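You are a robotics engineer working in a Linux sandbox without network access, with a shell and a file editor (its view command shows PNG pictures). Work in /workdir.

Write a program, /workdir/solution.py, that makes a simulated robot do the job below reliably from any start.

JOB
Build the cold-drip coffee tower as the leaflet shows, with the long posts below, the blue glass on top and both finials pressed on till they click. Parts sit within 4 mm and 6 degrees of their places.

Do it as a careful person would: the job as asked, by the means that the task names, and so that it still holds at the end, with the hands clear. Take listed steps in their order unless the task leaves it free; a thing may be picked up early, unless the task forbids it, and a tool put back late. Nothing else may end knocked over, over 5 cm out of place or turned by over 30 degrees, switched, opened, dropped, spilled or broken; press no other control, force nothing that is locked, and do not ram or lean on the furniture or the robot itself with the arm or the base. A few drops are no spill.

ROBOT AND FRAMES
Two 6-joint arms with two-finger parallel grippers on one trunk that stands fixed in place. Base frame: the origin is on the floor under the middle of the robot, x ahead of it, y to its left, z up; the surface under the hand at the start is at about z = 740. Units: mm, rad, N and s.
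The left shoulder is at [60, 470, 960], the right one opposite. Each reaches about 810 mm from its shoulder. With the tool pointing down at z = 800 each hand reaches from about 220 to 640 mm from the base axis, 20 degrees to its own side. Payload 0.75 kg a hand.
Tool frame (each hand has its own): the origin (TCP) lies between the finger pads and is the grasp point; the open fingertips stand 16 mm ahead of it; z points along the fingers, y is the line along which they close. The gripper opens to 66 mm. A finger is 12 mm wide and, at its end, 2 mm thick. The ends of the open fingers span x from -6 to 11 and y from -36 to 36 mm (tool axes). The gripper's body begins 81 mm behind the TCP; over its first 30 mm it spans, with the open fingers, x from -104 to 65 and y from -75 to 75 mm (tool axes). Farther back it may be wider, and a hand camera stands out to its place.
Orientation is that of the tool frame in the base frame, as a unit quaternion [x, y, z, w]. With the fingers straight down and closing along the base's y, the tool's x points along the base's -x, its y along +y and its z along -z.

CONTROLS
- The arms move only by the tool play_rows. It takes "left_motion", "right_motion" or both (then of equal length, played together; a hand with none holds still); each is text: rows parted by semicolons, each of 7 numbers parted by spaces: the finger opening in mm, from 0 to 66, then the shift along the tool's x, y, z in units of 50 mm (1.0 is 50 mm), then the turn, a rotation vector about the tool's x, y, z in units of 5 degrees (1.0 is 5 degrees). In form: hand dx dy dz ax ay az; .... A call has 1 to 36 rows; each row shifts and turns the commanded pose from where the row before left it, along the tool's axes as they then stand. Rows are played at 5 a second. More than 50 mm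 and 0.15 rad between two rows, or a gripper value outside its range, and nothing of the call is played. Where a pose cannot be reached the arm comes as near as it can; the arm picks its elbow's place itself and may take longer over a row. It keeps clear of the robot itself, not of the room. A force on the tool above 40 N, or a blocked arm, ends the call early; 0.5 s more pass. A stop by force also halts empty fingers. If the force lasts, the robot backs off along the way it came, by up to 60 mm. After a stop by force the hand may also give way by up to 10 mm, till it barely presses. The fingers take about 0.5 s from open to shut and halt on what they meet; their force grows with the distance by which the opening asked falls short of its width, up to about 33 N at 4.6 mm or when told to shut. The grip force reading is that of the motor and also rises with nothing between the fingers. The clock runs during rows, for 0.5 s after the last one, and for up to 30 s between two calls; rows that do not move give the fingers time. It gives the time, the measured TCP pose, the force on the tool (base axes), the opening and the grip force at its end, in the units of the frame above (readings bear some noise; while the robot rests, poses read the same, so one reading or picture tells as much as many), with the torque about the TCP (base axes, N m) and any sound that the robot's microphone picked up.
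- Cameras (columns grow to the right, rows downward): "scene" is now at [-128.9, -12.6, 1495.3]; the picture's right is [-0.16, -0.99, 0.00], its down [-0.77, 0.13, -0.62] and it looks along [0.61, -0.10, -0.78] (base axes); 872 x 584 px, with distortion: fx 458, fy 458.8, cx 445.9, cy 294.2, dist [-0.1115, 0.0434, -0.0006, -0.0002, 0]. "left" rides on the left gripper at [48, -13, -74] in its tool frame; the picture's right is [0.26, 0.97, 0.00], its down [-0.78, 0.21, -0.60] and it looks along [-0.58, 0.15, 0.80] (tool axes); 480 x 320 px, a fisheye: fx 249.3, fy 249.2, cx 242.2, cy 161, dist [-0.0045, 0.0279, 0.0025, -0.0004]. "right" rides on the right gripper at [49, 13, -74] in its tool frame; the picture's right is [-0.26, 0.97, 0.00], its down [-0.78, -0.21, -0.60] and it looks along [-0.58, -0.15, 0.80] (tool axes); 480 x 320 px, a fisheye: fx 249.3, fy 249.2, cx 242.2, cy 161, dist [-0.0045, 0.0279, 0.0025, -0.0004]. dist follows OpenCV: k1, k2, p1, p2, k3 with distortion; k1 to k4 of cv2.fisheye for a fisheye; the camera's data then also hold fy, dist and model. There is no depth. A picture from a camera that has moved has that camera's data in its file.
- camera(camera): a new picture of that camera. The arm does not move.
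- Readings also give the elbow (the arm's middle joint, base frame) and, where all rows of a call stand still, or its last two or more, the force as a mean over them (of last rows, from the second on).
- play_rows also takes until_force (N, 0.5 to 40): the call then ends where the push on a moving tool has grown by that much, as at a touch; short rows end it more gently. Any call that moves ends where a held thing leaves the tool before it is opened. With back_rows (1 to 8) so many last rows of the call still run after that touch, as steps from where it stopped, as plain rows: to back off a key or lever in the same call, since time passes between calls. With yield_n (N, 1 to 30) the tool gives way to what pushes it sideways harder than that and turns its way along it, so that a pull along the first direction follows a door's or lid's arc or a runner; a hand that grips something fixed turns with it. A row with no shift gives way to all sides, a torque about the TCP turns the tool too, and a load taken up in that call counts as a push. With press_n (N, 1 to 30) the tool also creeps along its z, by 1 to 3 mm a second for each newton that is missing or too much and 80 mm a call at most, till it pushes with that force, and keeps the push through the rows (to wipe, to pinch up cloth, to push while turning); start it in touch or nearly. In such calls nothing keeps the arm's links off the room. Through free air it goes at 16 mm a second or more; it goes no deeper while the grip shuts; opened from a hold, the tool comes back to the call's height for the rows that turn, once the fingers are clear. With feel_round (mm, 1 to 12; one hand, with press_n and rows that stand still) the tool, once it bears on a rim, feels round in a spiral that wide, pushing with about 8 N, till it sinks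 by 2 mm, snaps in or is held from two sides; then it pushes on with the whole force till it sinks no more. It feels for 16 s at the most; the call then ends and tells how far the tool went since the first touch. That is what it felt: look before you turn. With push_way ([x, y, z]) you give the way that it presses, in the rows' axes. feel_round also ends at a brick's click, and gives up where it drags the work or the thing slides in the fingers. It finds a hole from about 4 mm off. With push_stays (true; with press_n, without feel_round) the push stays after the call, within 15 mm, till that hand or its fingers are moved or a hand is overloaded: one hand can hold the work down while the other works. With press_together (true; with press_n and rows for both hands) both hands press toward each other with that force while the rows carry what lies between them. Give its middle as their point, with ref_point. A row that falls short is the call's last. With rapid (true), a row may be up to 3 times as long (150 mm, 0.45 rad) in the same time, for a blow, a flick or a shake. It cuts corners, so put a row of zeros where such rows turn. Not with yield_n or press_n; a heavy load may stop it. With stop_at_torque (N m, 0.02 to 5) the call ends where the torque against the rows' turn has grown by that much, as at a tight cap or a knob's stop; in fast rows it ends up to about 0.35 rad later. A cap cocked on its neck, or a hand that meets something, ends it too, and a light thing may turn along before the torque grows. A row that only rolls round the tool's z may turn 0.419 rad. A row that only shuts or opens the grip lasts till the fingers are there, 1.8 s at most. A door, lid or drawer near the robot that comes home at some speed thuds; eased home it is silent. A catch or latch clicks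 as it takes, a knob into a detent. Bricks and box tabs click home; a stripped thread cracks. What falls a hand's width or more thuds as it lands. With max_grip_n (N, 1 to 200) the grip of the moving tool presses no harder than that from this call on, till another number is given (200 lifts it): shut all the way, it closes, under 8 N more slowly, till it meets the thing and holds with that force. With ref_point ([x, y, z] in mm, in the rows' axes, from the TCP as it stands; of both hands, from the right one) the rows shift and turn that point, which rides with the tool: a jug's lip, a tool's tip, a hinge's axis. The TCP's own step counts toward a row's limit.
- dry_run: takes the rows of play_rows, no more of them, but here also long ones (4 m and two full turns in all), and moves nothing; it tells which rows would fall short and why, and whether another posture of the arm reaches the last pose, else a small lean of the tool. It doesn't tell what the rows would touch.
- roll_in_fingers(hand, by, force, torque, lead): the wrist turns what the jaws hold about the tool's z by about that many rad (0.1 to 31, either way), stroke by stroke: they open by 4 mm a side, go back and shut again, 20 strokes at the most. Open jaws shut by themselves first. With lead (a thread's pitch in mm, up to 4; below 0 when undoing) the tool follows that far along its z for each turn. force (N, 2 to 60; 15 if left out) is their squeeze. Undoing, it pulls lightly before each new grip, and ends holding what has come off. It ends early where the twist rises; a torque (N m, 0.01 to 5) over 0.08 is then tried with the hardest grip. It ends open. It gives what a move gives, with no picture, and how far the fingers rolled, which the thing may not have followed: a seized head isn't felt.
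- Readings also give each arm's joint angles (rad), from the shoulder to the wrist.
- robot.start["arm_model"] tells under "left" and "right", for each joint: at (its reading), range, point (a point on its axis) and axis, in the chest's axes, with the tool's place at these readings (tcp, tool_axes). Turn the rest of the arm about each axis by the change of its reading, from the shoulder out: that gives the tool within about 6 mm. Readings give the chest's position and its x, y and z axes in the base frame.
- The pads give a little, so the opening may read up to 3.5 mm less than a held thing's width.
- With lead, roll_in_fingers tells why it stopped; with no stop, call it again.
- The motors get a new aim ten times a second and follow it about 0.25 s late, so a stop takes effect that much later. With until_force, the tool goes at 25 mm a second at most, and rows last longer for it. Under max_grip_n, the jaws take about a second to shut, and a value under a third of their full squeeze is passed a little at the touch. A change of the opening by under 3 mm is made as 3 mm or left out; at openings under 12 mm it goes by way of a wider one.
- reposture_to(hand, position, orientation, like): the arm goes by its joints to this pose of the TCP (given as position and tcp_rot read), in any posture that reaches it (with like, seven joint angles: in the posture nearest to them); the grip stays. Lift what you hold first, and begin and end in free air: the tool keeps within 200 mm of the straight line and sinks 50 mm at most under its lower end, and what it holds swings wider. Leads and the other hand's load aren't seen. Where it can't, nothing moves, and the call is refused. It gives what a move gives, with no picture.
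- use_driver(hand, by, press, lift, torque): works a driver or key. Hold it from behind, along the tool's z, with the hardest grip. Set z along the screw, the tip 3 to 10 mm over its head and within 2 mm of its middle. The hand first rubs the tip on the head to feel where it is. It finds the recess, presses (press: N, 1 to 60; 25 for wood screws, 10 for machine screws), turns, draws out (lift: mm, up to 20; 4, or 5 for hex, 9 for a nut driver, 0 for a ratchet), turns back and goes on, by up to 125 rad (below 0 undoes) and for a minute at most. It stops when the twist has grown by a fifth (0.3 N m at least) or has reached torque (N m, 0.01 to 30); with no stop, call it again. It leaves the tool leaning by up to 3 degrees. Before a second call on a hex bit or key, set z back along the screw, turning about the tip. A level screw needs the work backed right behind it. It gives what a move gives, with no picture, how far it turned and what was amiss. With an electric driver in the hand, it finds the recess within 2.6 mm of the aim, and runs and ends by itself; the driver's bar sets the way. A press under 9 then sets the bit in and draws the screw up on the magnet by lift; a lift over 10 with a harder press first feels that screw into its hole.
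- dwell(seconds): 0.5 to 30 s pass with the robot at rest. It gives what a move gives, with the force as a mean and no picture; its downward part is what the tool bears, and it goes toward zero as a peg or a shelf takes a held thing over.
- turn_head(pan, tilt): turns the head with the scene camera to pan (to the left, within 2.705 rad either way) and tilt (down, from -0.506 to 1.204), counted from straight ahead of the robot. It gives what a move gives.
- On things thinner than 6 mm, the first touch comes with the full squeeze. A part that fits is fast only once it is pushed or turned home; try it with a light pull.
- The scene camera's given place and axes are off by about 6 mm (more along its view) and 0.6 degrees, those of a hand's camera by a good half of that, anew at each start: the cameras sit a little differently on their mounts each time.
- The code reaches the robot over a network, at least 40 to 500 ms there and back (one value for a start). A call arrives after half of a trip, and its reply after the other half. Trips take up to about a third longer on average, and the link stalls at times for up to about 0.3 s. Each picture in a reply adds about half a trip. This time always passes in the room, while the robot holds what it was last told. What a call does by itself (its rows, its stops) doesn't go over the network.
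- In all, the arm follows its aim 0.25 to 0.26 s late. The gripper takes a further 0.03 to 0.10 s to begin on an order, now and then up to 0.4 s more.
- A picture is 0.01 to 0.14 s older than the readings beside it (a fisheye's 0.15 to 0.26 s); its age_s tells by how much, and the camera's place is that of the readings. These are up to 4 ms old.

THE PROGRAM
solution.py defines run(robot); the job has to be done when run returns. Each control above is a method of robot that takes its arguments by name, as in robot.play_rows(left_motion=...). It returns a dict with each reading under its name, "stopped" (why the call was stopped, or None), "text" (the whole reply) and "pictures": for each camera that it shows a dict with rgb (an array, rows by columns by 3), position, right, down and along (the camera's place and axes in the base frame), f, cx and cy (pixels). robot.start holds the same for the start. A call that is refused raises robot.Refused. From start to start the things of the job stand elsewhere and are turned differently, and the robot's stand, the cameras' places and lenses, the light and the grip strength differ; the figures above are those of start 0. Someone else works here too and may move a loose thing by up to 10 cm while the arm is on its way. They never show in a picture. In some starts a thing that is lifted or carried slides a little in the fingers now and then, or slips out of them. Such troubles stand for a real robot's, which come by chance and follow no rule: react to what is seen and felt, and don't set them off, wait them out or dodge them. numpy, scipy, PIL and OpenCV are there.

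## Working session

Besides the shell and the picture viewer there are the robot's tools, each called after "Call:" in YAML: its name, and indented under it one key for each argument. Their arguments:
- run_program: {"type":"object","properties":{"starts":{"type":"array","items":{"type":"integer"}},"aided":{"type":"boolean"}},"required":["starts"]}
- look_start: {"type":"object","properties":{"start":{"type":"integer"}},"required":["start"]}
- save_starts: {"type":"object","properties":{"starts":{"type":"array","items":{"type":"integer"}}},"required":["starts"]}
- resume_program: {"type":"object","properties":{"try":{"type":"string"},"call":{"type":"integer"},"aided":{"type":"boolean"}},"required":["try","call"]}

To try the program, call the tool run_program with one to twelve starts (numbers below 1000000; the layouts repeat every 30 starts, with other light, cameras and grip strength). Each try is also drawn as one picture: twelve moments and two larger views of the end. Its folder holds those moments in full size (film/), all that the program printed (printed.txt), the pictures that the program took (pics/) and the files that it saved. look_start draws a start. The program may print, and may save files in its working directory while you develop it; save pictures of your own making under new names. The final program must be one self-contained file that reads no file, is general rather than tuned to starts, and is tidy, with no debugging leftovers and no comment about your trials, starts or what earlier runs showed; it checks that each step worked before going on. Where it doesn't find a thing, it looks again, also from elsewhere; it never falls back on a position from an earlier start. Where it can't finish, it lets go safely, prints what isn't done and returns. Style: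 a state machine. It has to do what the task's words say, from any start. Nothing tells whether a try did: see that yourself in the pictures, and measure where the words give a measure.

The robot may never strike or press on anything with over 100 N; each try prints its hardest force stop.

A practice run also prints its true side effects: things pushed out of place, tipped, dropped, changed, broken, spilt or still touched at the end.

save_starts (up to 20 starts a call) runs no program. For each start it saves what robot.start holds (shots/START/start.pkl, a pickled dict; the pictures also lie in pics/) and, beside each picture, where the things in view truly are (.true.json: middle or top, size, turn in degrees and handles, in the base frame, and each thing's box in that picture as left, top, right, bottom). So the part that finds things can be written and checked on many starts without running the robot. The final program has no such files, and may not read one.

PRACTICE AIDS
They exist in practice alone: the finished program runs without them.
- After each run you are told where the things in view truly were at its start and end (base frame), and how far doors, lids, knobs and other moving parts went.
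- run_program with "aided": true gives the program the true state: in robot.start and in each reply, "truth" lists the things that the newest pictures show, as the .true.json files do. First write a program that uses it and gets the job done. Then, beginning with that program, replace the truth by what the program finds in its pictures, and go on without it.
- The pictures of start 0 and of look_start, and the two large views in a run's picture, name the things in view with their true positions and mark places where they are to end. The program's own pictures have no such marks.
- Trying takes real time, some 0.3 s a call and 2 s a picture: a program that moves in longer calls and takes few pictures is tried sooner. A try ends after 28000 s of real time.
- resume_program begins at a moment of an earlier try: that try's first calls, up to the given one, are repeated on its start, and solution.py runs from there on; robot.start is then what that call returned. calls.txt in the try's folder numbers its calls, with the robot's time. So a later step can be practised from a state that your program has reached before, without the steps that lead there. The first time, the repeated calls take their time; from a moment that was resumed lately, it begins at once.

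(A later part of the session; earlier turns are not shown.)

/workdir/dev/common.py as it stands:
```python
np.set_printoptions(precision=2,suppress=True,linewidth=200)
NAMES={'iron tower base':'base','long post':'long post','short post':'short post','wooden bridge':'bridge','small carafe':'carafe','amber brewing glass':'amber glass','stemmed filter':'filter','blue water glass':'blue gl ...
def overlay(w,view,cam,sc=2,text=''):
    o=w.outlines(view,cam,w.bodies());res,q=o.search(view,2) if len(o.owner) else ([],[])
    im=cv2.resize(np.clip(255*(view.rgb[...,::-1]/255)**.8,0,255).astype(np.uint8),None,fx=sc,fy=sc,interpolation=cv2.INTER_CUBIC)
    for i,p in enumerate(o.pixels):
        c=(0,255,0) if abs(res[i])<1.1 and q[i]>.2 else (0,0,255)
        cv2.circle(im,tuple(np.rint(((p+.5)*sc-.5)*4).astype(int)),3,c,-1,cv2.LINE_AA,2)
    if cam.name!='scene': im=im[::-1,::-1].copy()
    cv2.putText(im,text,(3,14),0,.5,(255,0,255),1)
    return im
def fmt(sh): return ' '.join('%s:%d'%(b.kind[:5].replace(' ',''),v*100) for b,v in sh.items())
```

```bash
cd /workdir && ls && wc -l src/* && cat build.sh && cat src/10_math* src/20_shapes* src/25_parts*
```

```text
build.sh
dev
mk.sh
mont.py
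ov.py
pics
runs
shots
solution.py
src
start0
tab.py
   99 src/10_math.py
  123 src/20_shapes.py
   65 src/25_parts.py
   26 src/28_palette.py
  173 src/30_view.py
  234 src/40_bodies.py
  234 src/45_world.py
  321 src/50_plan.py
  138 src/55_drive.py
  416 src/60_job.py
 1829 total
#!/bin/bash
# ./build.sh [extra python lines]  -> development build;  ./build.sh final -> final build
cd /workdir
if [ "$1" = final ]; then cat src/*.py > solution.py; else cat src/*.py dev/common.py dev/tail.py > solution.py; echo -e "$1" >> solution.py; fi
python3 -m py_compile solution.py && wc -l solution.py; rm -rf __pycache__
from collections import namedtuple
from itertools import islice, product

import cv2
import numpy as np
from scipy.linalg import block_diag
from scipy.spatial import ConvexHull, cKDTree
from scipy.spatial.transform import Rotation

# ---------------------------------------------------------------- frames

UP = np.array([0.0, 0.0, 1.0])
TABLE = 740.0


def unit(v):
    return v / np.maximum(np.linalg.norm(v, axis=-1, keepdims=True), 1e-12)


def length(v):
    return float(np.linalg.norm(v))


def wrap(angle):
    return (angle + np.pi) % (2 * np.pi) - np.pi


def turn(vector):
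    """Rotation matrix of a rotation vector."""
    return cv2.Rodrigues(np.asarray(vector, float))[0]


def turn_vector(matrix):
    return Rotation.from_matrix(matrix).as_rotvec()


def about_y(angle):
    c, s = np.cos(angle), np.sin(angle)
    return np.array([[c, 0, s], [0, 1, 0], [-s, 0, c]])


def about_z(angle):
    c, s = np.cos(angle), np.sin(angle)
    return np.array([[c, -s, 0], [s, c, 0], [0, 0, 1]])


def cross_matrix(v):
    return np.array([[0, -v[2], v[1]], [v[2], 0, -v[0]], [-v[1], v[0], 0]])


def lever(origin, axes=np.eye(3)):
    """Maps a small shift and turn, given along these axes about this origin, to one about the outer origin."""
    return np.block([[axes, cross_matrix(origin) @ axes], [np.zeros((3, 3)), axes]])


def heading(yaw, pitch):
    """Tool axes with the fingers raised by pitch from straight down, towards the bearing yaw."""
    return about_z(yaw) @ about_y(np.pi - pitch)


class Pose:
    """A rigid placement: position p and rotation matrix R."""

    def __init__(self, p=(0, 0, 0), R=None):
        self.p = np.array(p, float)
        self.R = np.eye(3) if R is None else np.array(R, float)

    def __mul__(self, other):
        return Pose(self.R @ other.p + self.p, self.R @ other.R)

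    def inverse(self):
        return Pose(-self.R.T @ self.p, self.R.T)

    def out(self, points):
        """Points given in this frame, in the outer frame."""
        return np.asarray(points, float) @ self.R.T + self.p

    def into(self, points):
        """Points given in the outer frame, in this frame."""
        return (np.asarray(points, float) - self.p) @ self.R

    def shifted(self, shift):
        return Pose(self.p + shift, self.R)

    def nudged(self, twist):
        """Shifted by twist[:3] and turned about its own origin by twist[3:], in the outer axes."""
        return Pose(self.p + twist[:3], turn(twist[3:]) @ self.R)

    def twist_to(self, other):
        return np.r_[other.p - self.p, turn_vector(other.R @ self.R.T)]

    @property
    def yaw(self):
        return float(np.arctan2(self.R[1, 0], self.R[0, 0]))

    @property
    def lean(self):
        return float(np.arccos(np.clip(self.R[2, 2], -1, 1)))


# ---------------------------------------------------------------- shapes

TOP, IRON, BRASS, WALNUT, BEECH, AMBER, BLUE, CLEAR, BLACK, STEEL, OTHER, UNSEEN = range(12)


class Shape:
    """A part as turned profiles and convex blocks, with the lines that can show as its outline.

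    A profile is (x, y, [(radius, height, stuff of the band up to the next point), ...]);
    a block is (corner points, stuff); vague is how many millimetres its edges may seem off in a picture.
    """

    def __init__(self, profiles=(), blocks=(), spacing=2.0, vague=0.15):
        self.bands = np.array([(x, y, a[0], a[1], b[0], b[1] + 0.01 * (a[1] == b[1]), a[2])
                               for x, y, points in profiles
                               for a, b in zip(points, points[1:])]).reshape(-1, 7)
        self.blocks = []
        points, tangents, skin = [], [], []
        for x, y, r0, z0, r1, z1, _ in self.bands:
            for t in np.linspace(0, 1, 2 + int(np.hypot(r1 - r0, z1 - z0) / 6)):
                r = r0 + t * (r1 - r0)
                a = np.linspace(0, 2 * np.pi, 1 + int(r), endpoint=False)
                skin.append(np.c_[x + r * np.cos(a), y + r * np.sin(a), z0 + t * (z1 - z0) + 0 * a])
        for x, y, profile in profiles:
            for r, z, _ in profile:
                if r > 0:
                    a = np.linspace(0, 2 * np.pi, max(24, int(2 * np.pi * r / spacing)), endpoint=False)
                    points.append(np.c_[x + r * np.cos(a), y + r * np.sin(a), z + 0 * a])
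                    tangents.append(np.c_[-np.sin(a), np.cos(a), 0 * a] * (a[1] * r))
        for corners, stuff in blocks:
            hull = ConvexHull(np.array(corners, float))
            self.blocks.append((np.unique(hull.equations.round(6), axis=0), stuff))
            for a, b, c in hull.points[hull.simplices]:
                count = 1 + int(max(length(b - a), length(c - a), length(c - b)) / 6)
                u, v = np.array(np.triu_indices(count + 1))[:, :, None] / count
                skin.append(a + u * (b - a) + (1 - v) * (c - a))
            for i, j in zip(*np.nonzero(hull.neighbors > np.arange(len(hull.simplices))[:, None])):
                if hull.equations[i, :3] @ hull.equations[hull.neighbors[i, j], :3] < 0.9995:
                    a, b = hull.points[np.delete(hull.simplices[i], j)]
                    count = max(1, int(length(b - a) / spacing))
                    points.append(a + (b - a) * (np.arange(count)[:, None] + 0.5) / count)
                    tangents.append(np.tile((b - a) / count, (count, 1)))
        self.points, self.tangents = np.vstack(points), np.vstack(tangents)
        skin = np.vstack(skin)
        self.skin = skin[np.unique(np.rint(skin / 5), axis=0, return_index=True)[1]]
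        self.stuffs = sorted({int(kind) for kind in self.bands[:, 6]} | {kind for _, kind in self.blocks})
        self.low, self.high = self.points.min(0), self.points.max(0)
        self.middle = (self.low + self.high) / 2
        self.reach = float(np.linalg.norm(self.points - self.middle, axis=1).max()) + 1
        self.spacing, self.vague = spacing, vague

    def cast(self, origin, rays):
        """Distance to the first hit of each unit ray, and the stuff there."""
        depth, stuff = np.full(len(rays), np.inf), np.full(len(rays), OTHER)
        to_middle = self.middle - origin
        near = np.flatnonzero(to_middle @ to_middle - np.maximum(rays @ to_middle, 0) ** 2 < self.reach ** 2)
        if not len(near):
            return depth, stuff
        d = rays[near]
        hits, stuffs = [], []
        with np.errstate(all="ignore"):
            if len(self.bands):
                x, y, r0, z0, r1, z1, kind = self.bands.T
                slope = (r1 - r0) / (z1 - z0)
                ox, oy, radius = origin[0] - x, origin[1] - y, r0 + slope * (origin[2] - z0)
                a = (d[:, :2] ** 2).sum(1)[:, None] - (d[:, 2:] * slope) ** 2
                b = d[:, :1] * ox + d[:, 1:2] * oy - d[:, 2:] * slope * radius
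                root = np.sqrt(b * b - a * (ox * ox + oy * oy - radius * radius))
                for t in ((-b - root) / a, (-b + root) / a):
                    z = origin[2] + t * d[:, 2:]
                    hits.append(np.where((t > 0) & ((z - z0) * (z - z1) <= 0), t, np.inf))
                    stuffs.append(kind)
            for planes, kind in self.blocks:
                rate = d @ planes[:, :3].T
                t = -(planes[:, :3] @ origin + planes[:, 3]) / rate
                enter = np.where(rate < 0, t, -np.inf).max(1)
                leave = np.where(rate >= 0, t, np.inf).min(1)
                hits.append(np.where((enter < leave) & (enter > 0), enter, np.inf)[:, None])
                stuffs.append([kind])
        hits = np.hstack(hits)
        depth[near] = hits.min(1)
        stuff[near] = np.where(np.isfinite(depth[near]), np.concatenate(stuffs)[hits.argmin(1)], OTHER)
        return depth, stuff

    def outline(self, eye):
        """Points where, seen from the eye, the part ends or one stuff meets another.

        Gives the points, their tangents (as long as the piece of line that each stands for),
        the outward directions across the line of sight, and the stuff inside.
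        """
        points, tangents = [self.points], [self.tangents]
        for x, y, r0, z0, r1, z1, _ in self.bands:
            slope, away = (r1 - r0) / (z1 - z0), np.hypot(eye[0] - x, eye[1] - y)
            cosine = (r0 + slope * (eye[2] - z0)) / max(away, 1e-6)
            if abs(cosine) < 1 and abs(z1 - z0) > 1:
                count = max(1, int(np.hypot(r1 - r0, z1 - z0) / self.spacing))
                for side in (-1, 1):
                    a = np.arctan2(eye[1] - y, eye[0] - x) + side * np.arccos(cosine)
                    line = np.array([(r1 - r0) * np.cos(a), (r1 - r0) * np.sin(a), z1 - z0]) / count
                    start = np.array([x + r0 * np.cos(a), y + r0 * np.sin(a), z0])
                    points.append(start + line * (np.arange(count)[:, None] + 0.5))
                    tangents.append(np.tile(line, (count, 1)))
        points, tangents = np.vstack(points), np.vstack(tangents)
        sight = points - eye
        far = np.linalg.norm(sight, axis=1)
        across = unit(np.cross(tangents, sight))
        depth, stuff = self.cast(eye, unit(np.vstack([sight - 0.04 * across, sight + 0.04 * across])))
        depth, stuff = depth.reshape(2, -1), stuff.reshape(2, -1)
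        flip = depth[1] < depth[0]
        inside = np.where(flip, stuff[1], stuff[0])
        keep = ((stuff[0] != stuff[1]) & (stuff != UNSEEN).all(0)
                & (np.abs(depth.min(0) - far) < 2.5) & (depth.max(0) > far - 0.5))
        across[flip] *= -1
        return points[keep], tangents[keep], across[keep], inside[keep]


def slab(half_x, half_y, z0, z1, corner=0.0, x=0.0):
    """Corner points of a plate with rounded corners."""
    arc = np.linspace(0, np.pi / 2, 6 if corner else 1)
    return [(x + sx * (half_x - corner + corner * np.cos(a)), sy * (half_y - corner + corner * np.sin(a)), z)
            for sx in (-1, 1) for sy in (-1, 1) for a in arc for z in (z0, z1)]


SPAN = 68.0          # from the tower's axis to a post's
PLATE = 20.5         # top of the base plate
PIN = 17.2           # length of a pin of the base
BRIDGE = 12.0        # thickness of a bridge
LONG, LONG_TENON = 105.5, 29.5       # a long post up to its shoulder, and its tenon
SHORT, SHORT_TENON = 71.8, 23.2
FOOT = 20.6          # length of a glass's foot, which hangs through the bridge
RACK = 9.7           # top of the peg board
PEGS = (-75.0, -25.0, 25.0, 75.0)


def post(shoulder, tenon):
    height = shoulder + tenon
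    return 0, 0, [(0, 0, BRASS), (9.6, 0, BRASS), (9.6, 21.8, BRASS), (9.55, 21.8, WALNUT), (9.55, shoulder, WALNUT),
                  (4.9, shoulder, BEECH), (4.9, height - 1.4, BEECH), (3.5, height, BEECH), (0, height, BEECH)]


def glass(radius, height, stuff):
    return 0, 0, [(0, 0, BRASS), (19.3, 0, BRASS), (20.8, 1.5, BRASS), (20.8, 3, stuff), (20.8, FOOT, stuff),
                  (radius, FOOT, stuff), (radius, height, stuff), (radius - 3, height, stuff),
                  (radius - 3, FOOT + 3, stuff), (0, FOOT + 3, stuff)]


def pin(x, z, height, stuff):
    return x, 0, [(4.75, z, stuff), (4.75, z + height - 1, stuff), (3.75, z + height, stuff), (0, z + height, stuff)]


def finger(side):
    tip = [(x, y, 15.2) for x in (-1.45, 8.3) for y in (0.1, 1.8)]
    waist = [(-16.2, 4.25, -25), (16.4, 3.8, -25), (-16.2, 10.95, -25), (16.4, 19.5, -25)]
    root = [(-26, y, -39) for y in (7, 18)] + [(x, y, -80) for x in (-30, 22) for y in (8.5, 29)]
    knuckle = [(17.6 + 10.8 * np.cos(a), y, -50.3 + 10.8 * np.sin(a)) for a in np.arange(8) * np.pi / 4
               for y in (6.5, 27)]
    blocks = [(tip + waist, BLACK), (waist + root, UNSEEN), (knuckle, UNSEEN)]
    return Shape(blocks=[(np.array(corners) * (1, side, 1), stuff) for corners, stuff in blocks], spacing=1.5)


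SHAPES = {
    "base": Shape([pin(-SPAN, PLATE, PIN, BRASS), pin(SPAN, PLATE, PIN, BRASS),
                   (0, 0, [(r, PLATE + z, BRASS) for r, z in (
                       (34.55, 0), (34.55, 5.7), (33.55, 6.7), (32.85, 6.7), (31.85, 5.7), (31.85, 0))])],
                  [(slab(94.9, 54.95, 3.2, PLATE - 1.6, 15.3) + slab(93.3, 53.35, 3.2, PLATE, 13.7)[1::2], IRON)],
                  spacing=2.5),
    "board": Shape([pin(x, RACK, 14, BEECH) for x in PEGS], [(slab(99.8, 29.7, 0, RACK), BEECH)], spacing=4),
    "long post": Shape([post(LONG, LONG_TENON)]),
    "short post": Shape([post(SHORT, SHORT_TENON)]),
    "bridge": Shape([(0, 0, [(r, z, WALNUT) for r, z in (
                        (23.8, 0), (35.55, 0), (35.55, BRIDGE), (23.8, BRIDGE), (23.8, 0))])],
                    [(slab(25.9, 13.9, 0, BRIDGE, x=x), WALNUT) for x in (-56.9, 56.9)], spacing=2.5),
    "carafe": Shape([(0, 0, [(r, z, CLEAR) for r, z in (
                        (0, 0), (27.5, 0), (29.2, 1.7), (29.2, 46), (29.8, 48.3), (21.9, 65.1), (22.85, 76), (0, 76))])],
                    spacing=2.5, vague=1.0),
    "amber glass": Shape([glass(27.5, 58, AMBER)], vague=0.5),
    "blue glass": Shape([glass(28.95, 80, BLUE)], vague=0.5),
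    "filter": Shape([(0, 0, [(0, 0, STEEL), (17.6, 0, STEEL), (17.6, 3.2, STEEL), (2.9, 3.2, STEEL), (2.9, 53.9, BLACK),
                             (6.7, 53.9, BLACK), (6.7, 67, BLACK), (5.7, 68, BLACK), (0, 68, BLACK)])], spacing=1.5),
    "finial": Shape([(0, 0, [(r, z, BRASS) for r, z in (
                        (0, 0), (9.65, 0), (9.65, 12), (10.55, 17.9), (10.55, 21.7), (8.65, 24), (0, 24))])],
                    spacing=1.5),
    "lid": Shape([(0, 0, [(0, 0, WALNUT), (26, 0, WALNUT), (26, 7.9, WALNUT), (29.7, 7.9, WALNUT), (29.7, 11.5, WALNUT),
                          (6.5, 11.5, BRASS), (6.5, 22.9, BRASS), (8.6, 22.9, BRASS), (8.6, 29.5, BRASS),
                          (7.1, 30, BRASS), (0, 30, BRASS)])]),
}
FINGERS = {side: finger(side) for side in (-1, 1)}
```

```bash
cd /workdir && cat src/30_view* && head -c 1500 src/28_palette*
```

```text
# ---------------------------------------------------------------- pictures

def colour_features(rgb):
    """Brightness and two hue ratios, as logarithms, of colours given relative to the table's white."""
    r, g, b = np.moveaxis(np.log(np.maximum(rgb, 0) + 0.04), -1, 0)
    return np.stack([(r + g + b) / 3, r - g, g - b], -1)


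def stuff_odds(rgb):
    """For each colour the probability of each stuff."""
    features = colour_features(rgb).astype(np.float32)
    odds = np.zeros(features.shape[:-1] + (OTHER + 1,), np.float32)
    for stuff, share, mean, triangle in PALETTE:
        root = np.zeros((3, 3), np.float32)
        root[np.tril_indices(3)] = triangle
        z = (features - np.float32(mean)) @ np.linalg.inv(root).T
        odds[..., stuff] += share / np.linalg.det(root) * (1 + (z * z).sum(-1) / 8) ** -5.5
    odds[..., OTHER] += 1.5
    return odds / odds.sum(-1, keepdims=True)


class View:
    """One picture with its lens and the pose that the robot gave for it."""

    def __init__(self, picture):
        self.rgb = np.asarray(picture["rgb"], np.float32)
        self.size = np.array(self.rgb.shape[1::-1])
        self.focal = np.array([picture["f"], picture.get("fy", picture["f"])])
        self.centre = np.array([picture["cx"], picture["cy"]])
        self.dist = np.r_[picture.get("dist", []), np.zeros(5)]
        self.fisheye = picture.get("model") == "fisheye"
        u, _, v = np.linalg.svd(np.array([picture["right"], picture["down"], picture["along"]], float).T)
        self.given = Pose(picture["position"], u @ v)
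        self.pose = self.given
        self.white = None
        self.odds = None

    def pixels(self, points):
        """Where points of the base frame show; far outside the picture if they lie behind the lens."""
        x, y, z = np.moveaxis(self.pose.into(points), -1, 0)
        k = self.dist
        if self.fisheye:
            radius = np.maximum(np.hypot(x, y), 1e-9)
            angle = np.minimum(np.arctan2(radius, z), 1.5)
            a2 = angle * angle
            scale = angle * (1 + a2 * (k[0] + a2 * (k[1] + a2 * (k[2] + a2 * k[3])))) / radius
            x, y = x * scale, y * scale
        else:
            z = np.maximum(z, 1e-3)
            x, y = np.clip(x / z, -3, 3), np.clip(y / z, -3, 3)
            r2 = x * x + y * y
            scale = 1 + r2 * (k[0] + r2 * (k[1] + r2 * k[4]))
            x, y = (x * scale + 2 * k[2] * x * y + k[3] * (r2 + 2 * x * x),
                    y * scale + k[2] * (r2 + 2 * y * y) + 2 * k[3] * x * y)
        return np.stack([x, y], -1) * self.focal + self.centre

    def shows(self, pixels, margin=3):
        return ((pixels >= margin) & (pixels <= self.size - 1 - margin)).all(-1)

    def sample(self, image, pixels):
        flat = pixels.reshape(-1, 2).astype(np.float32)
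        padded = np.resize(flat, (len(flat) // 512 + 1, 512, 2))
        values = cv2.remap(image, padded, None, cv2.INTER_LINEAR, borderMode=cv2.BORDER_REPLICATE)
        return values.reshape(-1, *image.shape[2:])[:len(flat)].reshape(pixels.shape[:-1] + image.shape[2:])

    def balance(self, table, fallback):
        """Takes the colour at these points of the table as white, and works out what stuff each pixel may show."""
        colours = self.sample(self.rgb, self.pixels(table)) if len(table) else np.zeros((0, 3))
        bright = colours.min(1)
        self.white = fallback
        if len(colours) > 100 and np.percentile(bright, 80) > 110:
            level = np.percentile(bright, 80)
            self.white = np.median(colours[(bright > 0.88 * level) & (bright < 1.08 * level)], 0)
        self.odds = stuff_odds(self.rgb / self.white)

    def chance(self, pixels, stuff):
        """Probability of the given stuff at the given pixels."""
        x, y = np.moveaxis(np.clip(np.rint(pixels), 0, self.size - 1).astype(int), -1, 0)
        return self.odds[y, x, stuff]


DECK_FRONT, DECK_TOP = 170.0, 833.0      # the robot's own deck, which carries the arms


def cast_all(bodies, eye, rays):
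    """First hit of each ray among (shape, pose) pairs: depth, stuff and the body's number."""
    depth, stuff, owner = np.full(len(rays), np.inf), np.full(len(rays), OTHER), np.full(len(rays), -1)
    for number, (shape, pose) in enumerate(bodies):
        d, s = shape.cast(pose.into(eye), rays @ pose.R)
        nearer = d < depth
        depth[nearer], stuff[nearer], owner[nearer] = d[nearer], s[nearer], number
    return depth, stuff, owner


def screened(eye, points, balls):
    """Which points the robot's deck or one of the balls hides from the eye."""
    sight = points - eye
    far = np.linalg.norm(sight, axis=1)[:, None]
    along = sight / far @ (balls[:, :3] - eye).T
    miss = ((balls[:, :3] - eye) ** 2).sum(1) - along ** 2
    hidden = ((miss < balls[:, 3] ** 2) & (along > 0) & (along < far)).any(1)
    if eye[0] < DECK_FRONT:
        hidden |= eye[2] + sight[:, 2] * (DECK_FRONT + 4 - eye[0]) / np.maximum(sight[:, 0], 1e-6) < DECK_TOP
    return hidden


class Outlines:
    """The outline points that the wanted bodies should show in a view, about one in every few pixels."""

    def __init__(self, view, bodies, wanted, balls, step=3.0):
        eye, found = view.pose.p, []
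        for number in wanted:
            shape, pose = bodies[number]
            middle = pose.out(shape.middle)
            spread = view.focal[0] * shape.reach / max(length(middle - eye) - shape.reach, 1)
            if not view.shows(view.pixels(middle), -2 * spread):
                continue
            points, tangents, across, inside = shape.outline(pose.into(eye))
            world, tangents = pose.out(points), tangents @ pose.R.T
            pixels = view.pixels(world)
            pieces = np.linalg.norm(view.pixels(world + tangents) - pixels, axis=1)
            marks = np.floor(np.cumsum(np.minimum(pieces, step)) / np.clip(pieces.sum() / 60, step / 2, step))
            keep = (np.diff(marks, prepend=0) > 0) & view.shows(pixels, 4) & ~screened(eye, world, balls)
            found.append((np.full(keep.sum(), number), world[keep], tangents[keep], (across @ pose.R.T)[keep],
                          inside[keep]))
        empty = (np.zeros(0, int), *np.zeros((3, 0, 3)), np.zeros(0, int))
        owner, world, tangents, across, inside = (np.concatenate(c) for c in zip(empty, *found))
        sight = world - eye
        far = np.linalg.norm(sight, axis=1)
        pixel = (far / view.focal[0])[:, None] * across
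        rays = np.vstack([sight + k * pixel for k in (-1.2, -0.2, 0.2, 1.5, 3.5)])
        depth, stuff, hit = (a.reshape(5, -1) for a in cast_all(bodies, eye, unit(rays)))
        keep = ((hit[1] == owner) & (stuff[0] == inside) & (stuff[1] == inside) & (stuff[2] != inside)
                & (stuff[3] != inside) & (stuff[2] == stuff[3]) & (depth[2] > far - 4)
                & ~((stuff[4] == UNSEEN) | ((stuff[4] == BLACK) & (depth[4] < far - 4))))
        self.owner, self.world, self.inside = owner[keep], world[keep], inside[keep]
        self.trust = np.where(world[:, 2] < TABLE + 4, 0.15, np.where(depth[2] - far < 4, 0.5, 1.0))[keep]
        self.slack = np.minimum(np.array([shape.vague for shape, _ in bodies])[self.owner] * view.focal[0] / far[keep], 3)
        self.pixels = view.pixels(self.world)
        along = unit(view.pixels(self.world + 0.1 * unit(tangents[keep])) - self.pixels)
        normal = along[:, ::-1] * (1, -1)
        outward = view.pixels(self.world + 0.1 * across[keep]) - self.pixels
        self.normal = normal * np.sign((normal * outward).sum(1))[:, None]
        rates = (view.pixels(self.world[:, None] + 0.05 * np.eye(3)) - self.pixels[:, None]).transpose(0, 2, 1) / 0.05
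        self.rates = np.concatenate([rates, np.cross(self.world[:, None], rates)], 2)

    def match(self, view, chosen, shifts, blur):
        """For each set of pixel shifts of the chosen points, how much more their stuff shows inside than outside."""
        steps = (1.5 + blur * (np.arange(len(chosen)) * 0.618 % 1))[:, None] * self.normal[chosen]
        pixels, stuff = self.pixels[chosen] + shifts, self.inside[chosen]
        return (view.chance(pixels - steps, stuff) - view.chance(pixels + steps, stuff)).mean(-1)

    def search(self, view, reach):
        """Looks along each point's normal for its edge: the offset in pixels and a quality from 0 to 1."""
        reach = (reach + self.slack)[:, None]
        steps = np.arange(-2 * int(reach.max(initial=0) + 4), 2 * int(reach.max(initial=0) + 4) + 1) / 2
        line = self.pixels[:, None] + steps[:, None] * self.normal[:, None]
        side = self.normal[:, None, ::-1] * (1, -1)
        colour = sum(view.sample(view.rgb, line + k * side) for k in (-1, 0, 1)) / (3 * view.white)
        own = view.chance(line, self.inside[:, None])
        slope = np.linalg.norm(colour[:, 9:-5] - colour[:, 5:-9], axis=2)
        deeper = view.chance(line[:, 2:-12] - 1.5 * self.slack[:, None, None] * self.normal[:, None], self.inside[:, None])
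        inner = np.maximum(deeper, own[:, 4:-10])
        outer = np.minimum(own[:, 10:-4], own[:, 12:-2])
        peak = (slope >= np.roll(slope, 1, 1)) & (slope > np.roll(slope, -1, 1))
        offsets = steps[7:-7]
        quality = peak * np.tanh(slope / 0.1) ** 2 * np.sqrt(inner) * (1 - 0.85 * outer) * (np.abs(offsets) <= reach)
        best = (quality * np.exp(-0.5 * (offsets / reach) ** 2)).argmax(1)
        rows = np.arange(len(best))
        left, top, right = (slope[rows, np.clip(best + k, 0, len(offsets) - 1)] for k in (-2, 0, 2))
        fine = np.clip(0.5 * (left - right) / np.minimum(left - 2 * top + right, -1e-6), -0.5, 0.5)
        return offsets[best] + fine, quality[rows, best]

# Colour clusters of each stuff: share, mean and the lower triangle of the covariance's root.
PALETTE = (
    (TOP, 0.89, (0.019, -0.001, -0.003), (0.071, -0.001, 0.012, -0.003, 0.002, 0.014)),
    (TOP, 0.11, (-0.206, 0.004, 0.006), (0.133, -0.003, 0.016, -0.006, 0.010, 0.019)),
    (IRON, 0.10, (-1.410, -0.058, -0.037), (0.313, 0.023, 0.067, 0.012, 0.053, 0.049)),
    (IRON, 0.90, (-0.830, -0.047, -0.073), (0.109, 0.002, 0.021, 0.002, 0.005, 0.020)),
    (BRASS, 0.29, (-1.435, 0.397, 1.846), (0.133, -0.021, 0.025, -0.233, -0.038, 0.193)),
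    (BRASS, 0.39, (-0.931, 0.218, 1.142), (0.210, -0.025, 0.023, -0.252, 0.142, 0.218)),
    (BRASS, 0.32, (-0.793, 0.210, 1.347), (0.328, -0.027, 0.024, -0.447, 0.059, 0.127)),
    (WALNUT, 0.45, (-1.589, 0.428, 0.789), (0.233, -0.031, 0.032, -0.151, 0.067, 0.168)),
    (WALNUT, 0.55, (-1.135, 0.324, 0.330), (0.207, -0.030, 0.048, -0.055, 0.071, 0.065)),
    (BEECH, 0.83, (-0.652, 0.231, 0.458), (0.143, -0.014, 0.022, -0.056, 0.037, 0.044)),
    (BEECH, 0.17, (-1.018, 0.279, 0.657), (0.196, -0.022, 0.028, -0.095, 0.083, 0.083)),
    (AMBER, 0.28, (-0.681, 0.233, 0.192), (0.195, -0.066, 0.037, -0.071, 0.041, 0.036)),
    (AMBER, 0.51, (-1.013, 0.388, 0.506), (0.115, -0.029, 0.035, -0.081, 0.055, 0.092)),
    (AMBER, 0.20, (-1.262, 0.447, 1.369), (0.234, -0.036, 0.046, -0.444, -0.098, 0.206)),
    (BLUE, 0.20, (-0.659, -0.246, -0.121), (0.073, 0.017, 0.062, 0.003, 0.048, 0.038)),
    (BLUE, 0.80, (-0.563, -0.267, -0.192), (0.126, 0.050, 0.
```

```bash
cd /workdir && cat src/40_bodies*
```

```text
# ---------------------------------------------------------------- what is believed about arms, cameras and parts

class Belief:
    """One Gaussian over the errors of the arms, the cameras and the parts' poses; each owns a slot of it."""

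    def __init__(self):
        self.mean, self.cov = np.zeros(0), np.zeros((0, 0))

    def slot(self, sigmas):
        first = len(self.mean)
        self.mean = np.r_[self.mean, np.zeros(len(sigmas))]
        self.cov = block_diag(self.cov, np.diag(np.square(sigmas)))
        return slice(first, len(self.mean))

    def forget(self, slot):
        self.mean[slot] = self.cov[slot] = self.cov[:, slot] = 0

    def loosen(self, slot, sigmas, axes=None):
        root = np.diag(sigmas) if axes is None else axes * sigmas
        self.cov[slot, slot] += root @ root.T

    def columns(self, slot, block):
        matrix = np.zeros((6, len(self.mean)))
        matrix[:, slot] = block
        return matrix


class Part:
    """A part whose pose is kept relative to its carrier: another part, an arm, or nothing (the table)."""

    def __init__(self, kind, belief):
        self.kind, self.shape, self.belief = kind, SHAPES[kind], belief
        self.slot = belief.slot(np.zeros(6))
        self.anchor = self.carrier = None

    @property
    def known(self):
        return self.anchor is not None and (self.carrier is None or self.carrier.known)

    @property
    def local(self):
        return self.anchor.nudged(self.belief.mean[self.slot])

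    @property
    def pose(self):
        return self.carrier.pose * self.local if self.carrier else self.local

    def put(self, pose, sigmas, carrier=None):
        """Believes the part to be at this pose in the carrier's frame."""
        self.anchor, self.carrier = pose, carrier
        self.belief.forget(self.slot)
        self.loosen(sigmas)

    def loosen(self, sigmas):
        """Allows for a shift and turn along the carrier's axes; a held part turns about the pads."""
        pivot = PAD - self.local.p if isinstance(self.carrier, Arm) else np.zeros(3)
        self.belief.loosen(self.slot, sigmas, lever(pivot))

    def motion(self):
        """How the part moves with each number of the belief."""
        if not self.carrier:
            return self.belief.columns(self.slot, lever(self.pose.p))
        return self.carrier.motion() + self.belief.columns(self.slot, lever(self.pose.p, self.carrier.pose.R))


class Finger:
    kind = "finger"

    def __init__(self, arm, side):
        self.arm, self.side, self.shape, self.slot = arm, side, FINGERS[side], None

    @property
    def pose(self):
        return self.arm.pose * Pose((0, self.side * self.arm.opening / 2 + self.arm.pad[1], 0))

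    def motion(self):
        return self.arm.motion() + self.arm.belief.columns(self.arm.jaw, np.r_[self.arm.pose.R[:, 1], 0, 0, 0][:, None])


class HeadCamera:
    name = "scene"

    def __init__(self, belief):
        self.belief = belief
        self.slot = belief.slot([4, 4, 7, 0.008, 0.008, 0.008])
        self.given = self.white = None

    def register(self, view):
        self.given = view.given

    @property
    def pose(self):
        return self.given * Pose().nudged(self.belief.mean[self.slot])

    def motion(self):
        return self.belief.columns(self.slot, lever(self.pose.p, self.given.R))


class HandCamera:
    def __init__(self, arm, picture):
        self.arm, self.name, self.belief, self.slot = arm, arm.name, arm.belief, arm.slot
        self.mount = arm.ideal(arm.q)[0].inverse() * View(picture).given
        self.error = self.belief.slot([3.2, 3.2, 3.2, 0.005, 0.005, 0.005])
        self.white = None

    def register(self, view):
        """Follows the joints' creep since the last reading, which the picture's own pose tells."""
        tool, points, axes = self.arm.ideal(self.arm.q)
        scale = np.array([1, 1, 1, 500, 500, 500])
        rates = np.c_[np.cross(axes, tool.p - points), axes].T * scale[:, None]
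        twist = tool.twist_to(view.given * self.mount.inverse()) * scale
        self.arm.q = self.arm.q + np.linalg.solve(rates.T @ rates + 900 * np.eye(6), rates.T @ twist)

    @property
    def local(self):
        return self.mount.nudged(self.belief.mean[self.error])

    @property
    def pose(self):
        return self.arm.pose * self.local

    def motion(self):
        return self.arm.motion() + self.belief.columns(self.error, lever(self.pose.p, self.arm.pose.R))


PAD = np.array([2.5, 0.0, 6.0])       # middle of the pads in the tool frame
WIDE = 66.0
UPPER_ARM = np.array([59.55, 0.0, 300.0])
FOREARM, HAND = 300.0, 199.7
LIMITS = np.array([[-3.0, -1.75, 0.42, -3.0, -1.75, -3.0], [3.0, 1.2, 2.9, 3.0, 2.1, 3.0]])
SLOP = np.full(6, 0.0007)

# Balls that cover the hand (x, y, z, radius in the tool frame), and a finger from its pad outward.
HAND_BALLS = np.array([(0, 0, -122, 38), (0, 0, -160, 36), (0, 0, -200, 44), (-87, 0, -122, 33), (-50, 0, -135, 24),
                       (55, 13, -84, 14), (38, 13, -92, 12)]
                      + [(x, y, -92, 20) for x in (-12, 19) for y in (-60, -30, 0, 30, 60)], float)
FINGER_BALLS = np.array([(3.4, 1, 11, 5), (2.5, 4, 1, 8.5), (1, 7, -12, 12.5), (6, 13, -30, 14), (-10, 10, -30, 12),
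                         (15, 16, -50, 16), (-12, 15, -52, 18), (0, 18, -70, 22)], float)
LINK_RADII = np.array([50, 40, 38, 42, 55, 42, 36, 40, 46], float)


class Arm:
    """An arm's joints as read, and the model that tells where its hand truly is."""

    known = True

    def __init__(self, name, belief, start):
        self.name, self.belief = name, belief
        self.side = -1 if name == "left" else 1
        self.shoulder = np.array([60.0, -470.0 * self.side, 960.0])
        self.stand = belief.slot([2.5, 2.5, 2, 0.004, 0.004, 0.003])
        self.offsets = belief.slot([0.012, 0.009, 0.009, 0.035, 0.022, 0.03])
        self.slop = belief.slot(SLOP)
        self.slot = slice(self.stand.start, self.slop.stop)
        self.jaw = belief.slot([0.7])
        self.q = self.opening = self.squeeze = self.read_pose = None
        self.read(start)
        self.fingers = [Finger(self, side) for side in (-1, 1)]
        self.camera = HandCamera(self, start["pictures"][name])
        self.held = None
        self.calibrated = False

    def read(self, reply):
        self.q = np.delete(np.array(reply[self.name + "_joint angles"], float), 2)
        self.opening = float(reply[self.name + "_gripper_width"])
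        self.squeeze = float(reply[self.name + "_grip_force"])
        self.read_pose = Pose(reply[self.name + "_position"],
                              Rotation.from_quat(reply[self.name + "_tcp_rot"]).as_matrix())

    def ideal(self, q):
        """The tool's pose in a faultless arm, with a point on each joint's axis and that axis."""
        s = self.side
        upper = about_z(s * q[0]) @ about_y(q[1])
        fore = upper @ about_y(q[2])
        wrist = fore @ about_z(s * q[3]) @ about_y(q[4])
        elbow = self.shoulder + upper @ UPPER_ARM
        centre = elbow + FOREARM * fore[:, 2]
        return (Pose(centre + HAND * wrist[:, 2], wrist @ about_z(s * q[5])),
                np.array([self.shoulder, self.shoulder, elbow, centre, centre, centre]),
                np.array([s * UP, upper[:, 1], upper[:, 1], s * fore[:, 2], wrist[:, 1], s * wrist[:, 2]]))

    def errors(self):
        mean = self.belief.mean
        stand = Pose(self.shoulder).nudged(mean[self.stand]) * Pose(-self.shoulder)
        return stand, mean[self.offsets] + mean[self.slop]

    def tool(self, q):
        stand, offsets = self.errors()
        return stand * self.ideal(q + offsets)[0]

    def joints(self, pose, near=None):
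        """The readings at which the tool truly has this pose, or None if it is out of reach."""
        stand, offsets = self.errors()
        pose = stand.inverse() * pose
        x, y, z = pose.p - HAND * pose.R[:, 2] - self.shoulder
        far, upper = length((x, y, z)), length(UPPER_ARM)
        if not 50 < far < upper + FOREARM:
            return None
        crook, bearing = np.arctan2(UPPER_ARM[0], UPPER_ARM[2]), np.arctan2(y, x)
        lift = np.arctan2(np.hypot(x, y), z) - np.arccos((far ** 2 + upper ** 2 - FOREARM ** 2) / (2 * far * upper))
        bend = np.arccos((far ** 2 - upper ** 2 - FOREARM ** 2) / (2 * upper * FOREARM))
        m = (about_z(bearing) @ about_y(lift + bend)).T @ pose.R
        wrist = np.array([self.side * np.arctan2(m[1, 2], m[0, 2]), np.arccos(np.clip(m[2, 2], -1, 1)),
                          self.side * np.arctan2(m[2, 1], -m[2, 0])])
        if abs(wrap(wrist[0] - (0 if near is None else near[3]))) > np.pi / 2:
            wrist = wrap(wrist * (1, -1, 1) + (np.pi, 0, np.pi))
        q = np.r_[self.side * bearing, lift - crook, bend + crook, wrist] - offsets
        return q if (LIMITS[0] < q).all() and (q < LIMITS[1]).all() else None

    @property
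    def pose(self):
        return self.tool(self.q)

    @property
    def pad(self):
        return PAD + (0, self.belief.mean[self.jaw][0], 0)

    def bearing(self, point):
        return float(np.arctan2(point[1] - self.shoulder[1], point[0] - self.shoulder[0]))

    def motion(self):
        _, points, axes = self.ideal(self.q + self.errors()[1])
        turns = np.c_[np.cross(points, axes), axes].T
        return self.belief.columns(self.slot, np.c_[lever(self.shoulder), turns, turns])

    def balls(self, q, opening):
        """Balls (x, y, z, radius) that cover the links, then the hand, then the fingers."""
        stand, offsets = self.errors()
        tool, points, _ = self.ideal(q + offsets)
        links = np.vstack([np.linspace(points[1], points[2], 5), np.linspace(points[2], points[3], 6)[1:-1]])
        local = np.vstack([HAND_BALLS * (1, self.side, 1, 1)]
                          + [(FINGER_BALLS + (0, opening / 2, 0, 0)) * (1, side, 1, 1) for side in (-1, 1)])
        return np.c_[stand.out(np.vstack([links, tool.out(local[:, :3])])), np.r_[LINK_RADII, local[:, 3]]]
```

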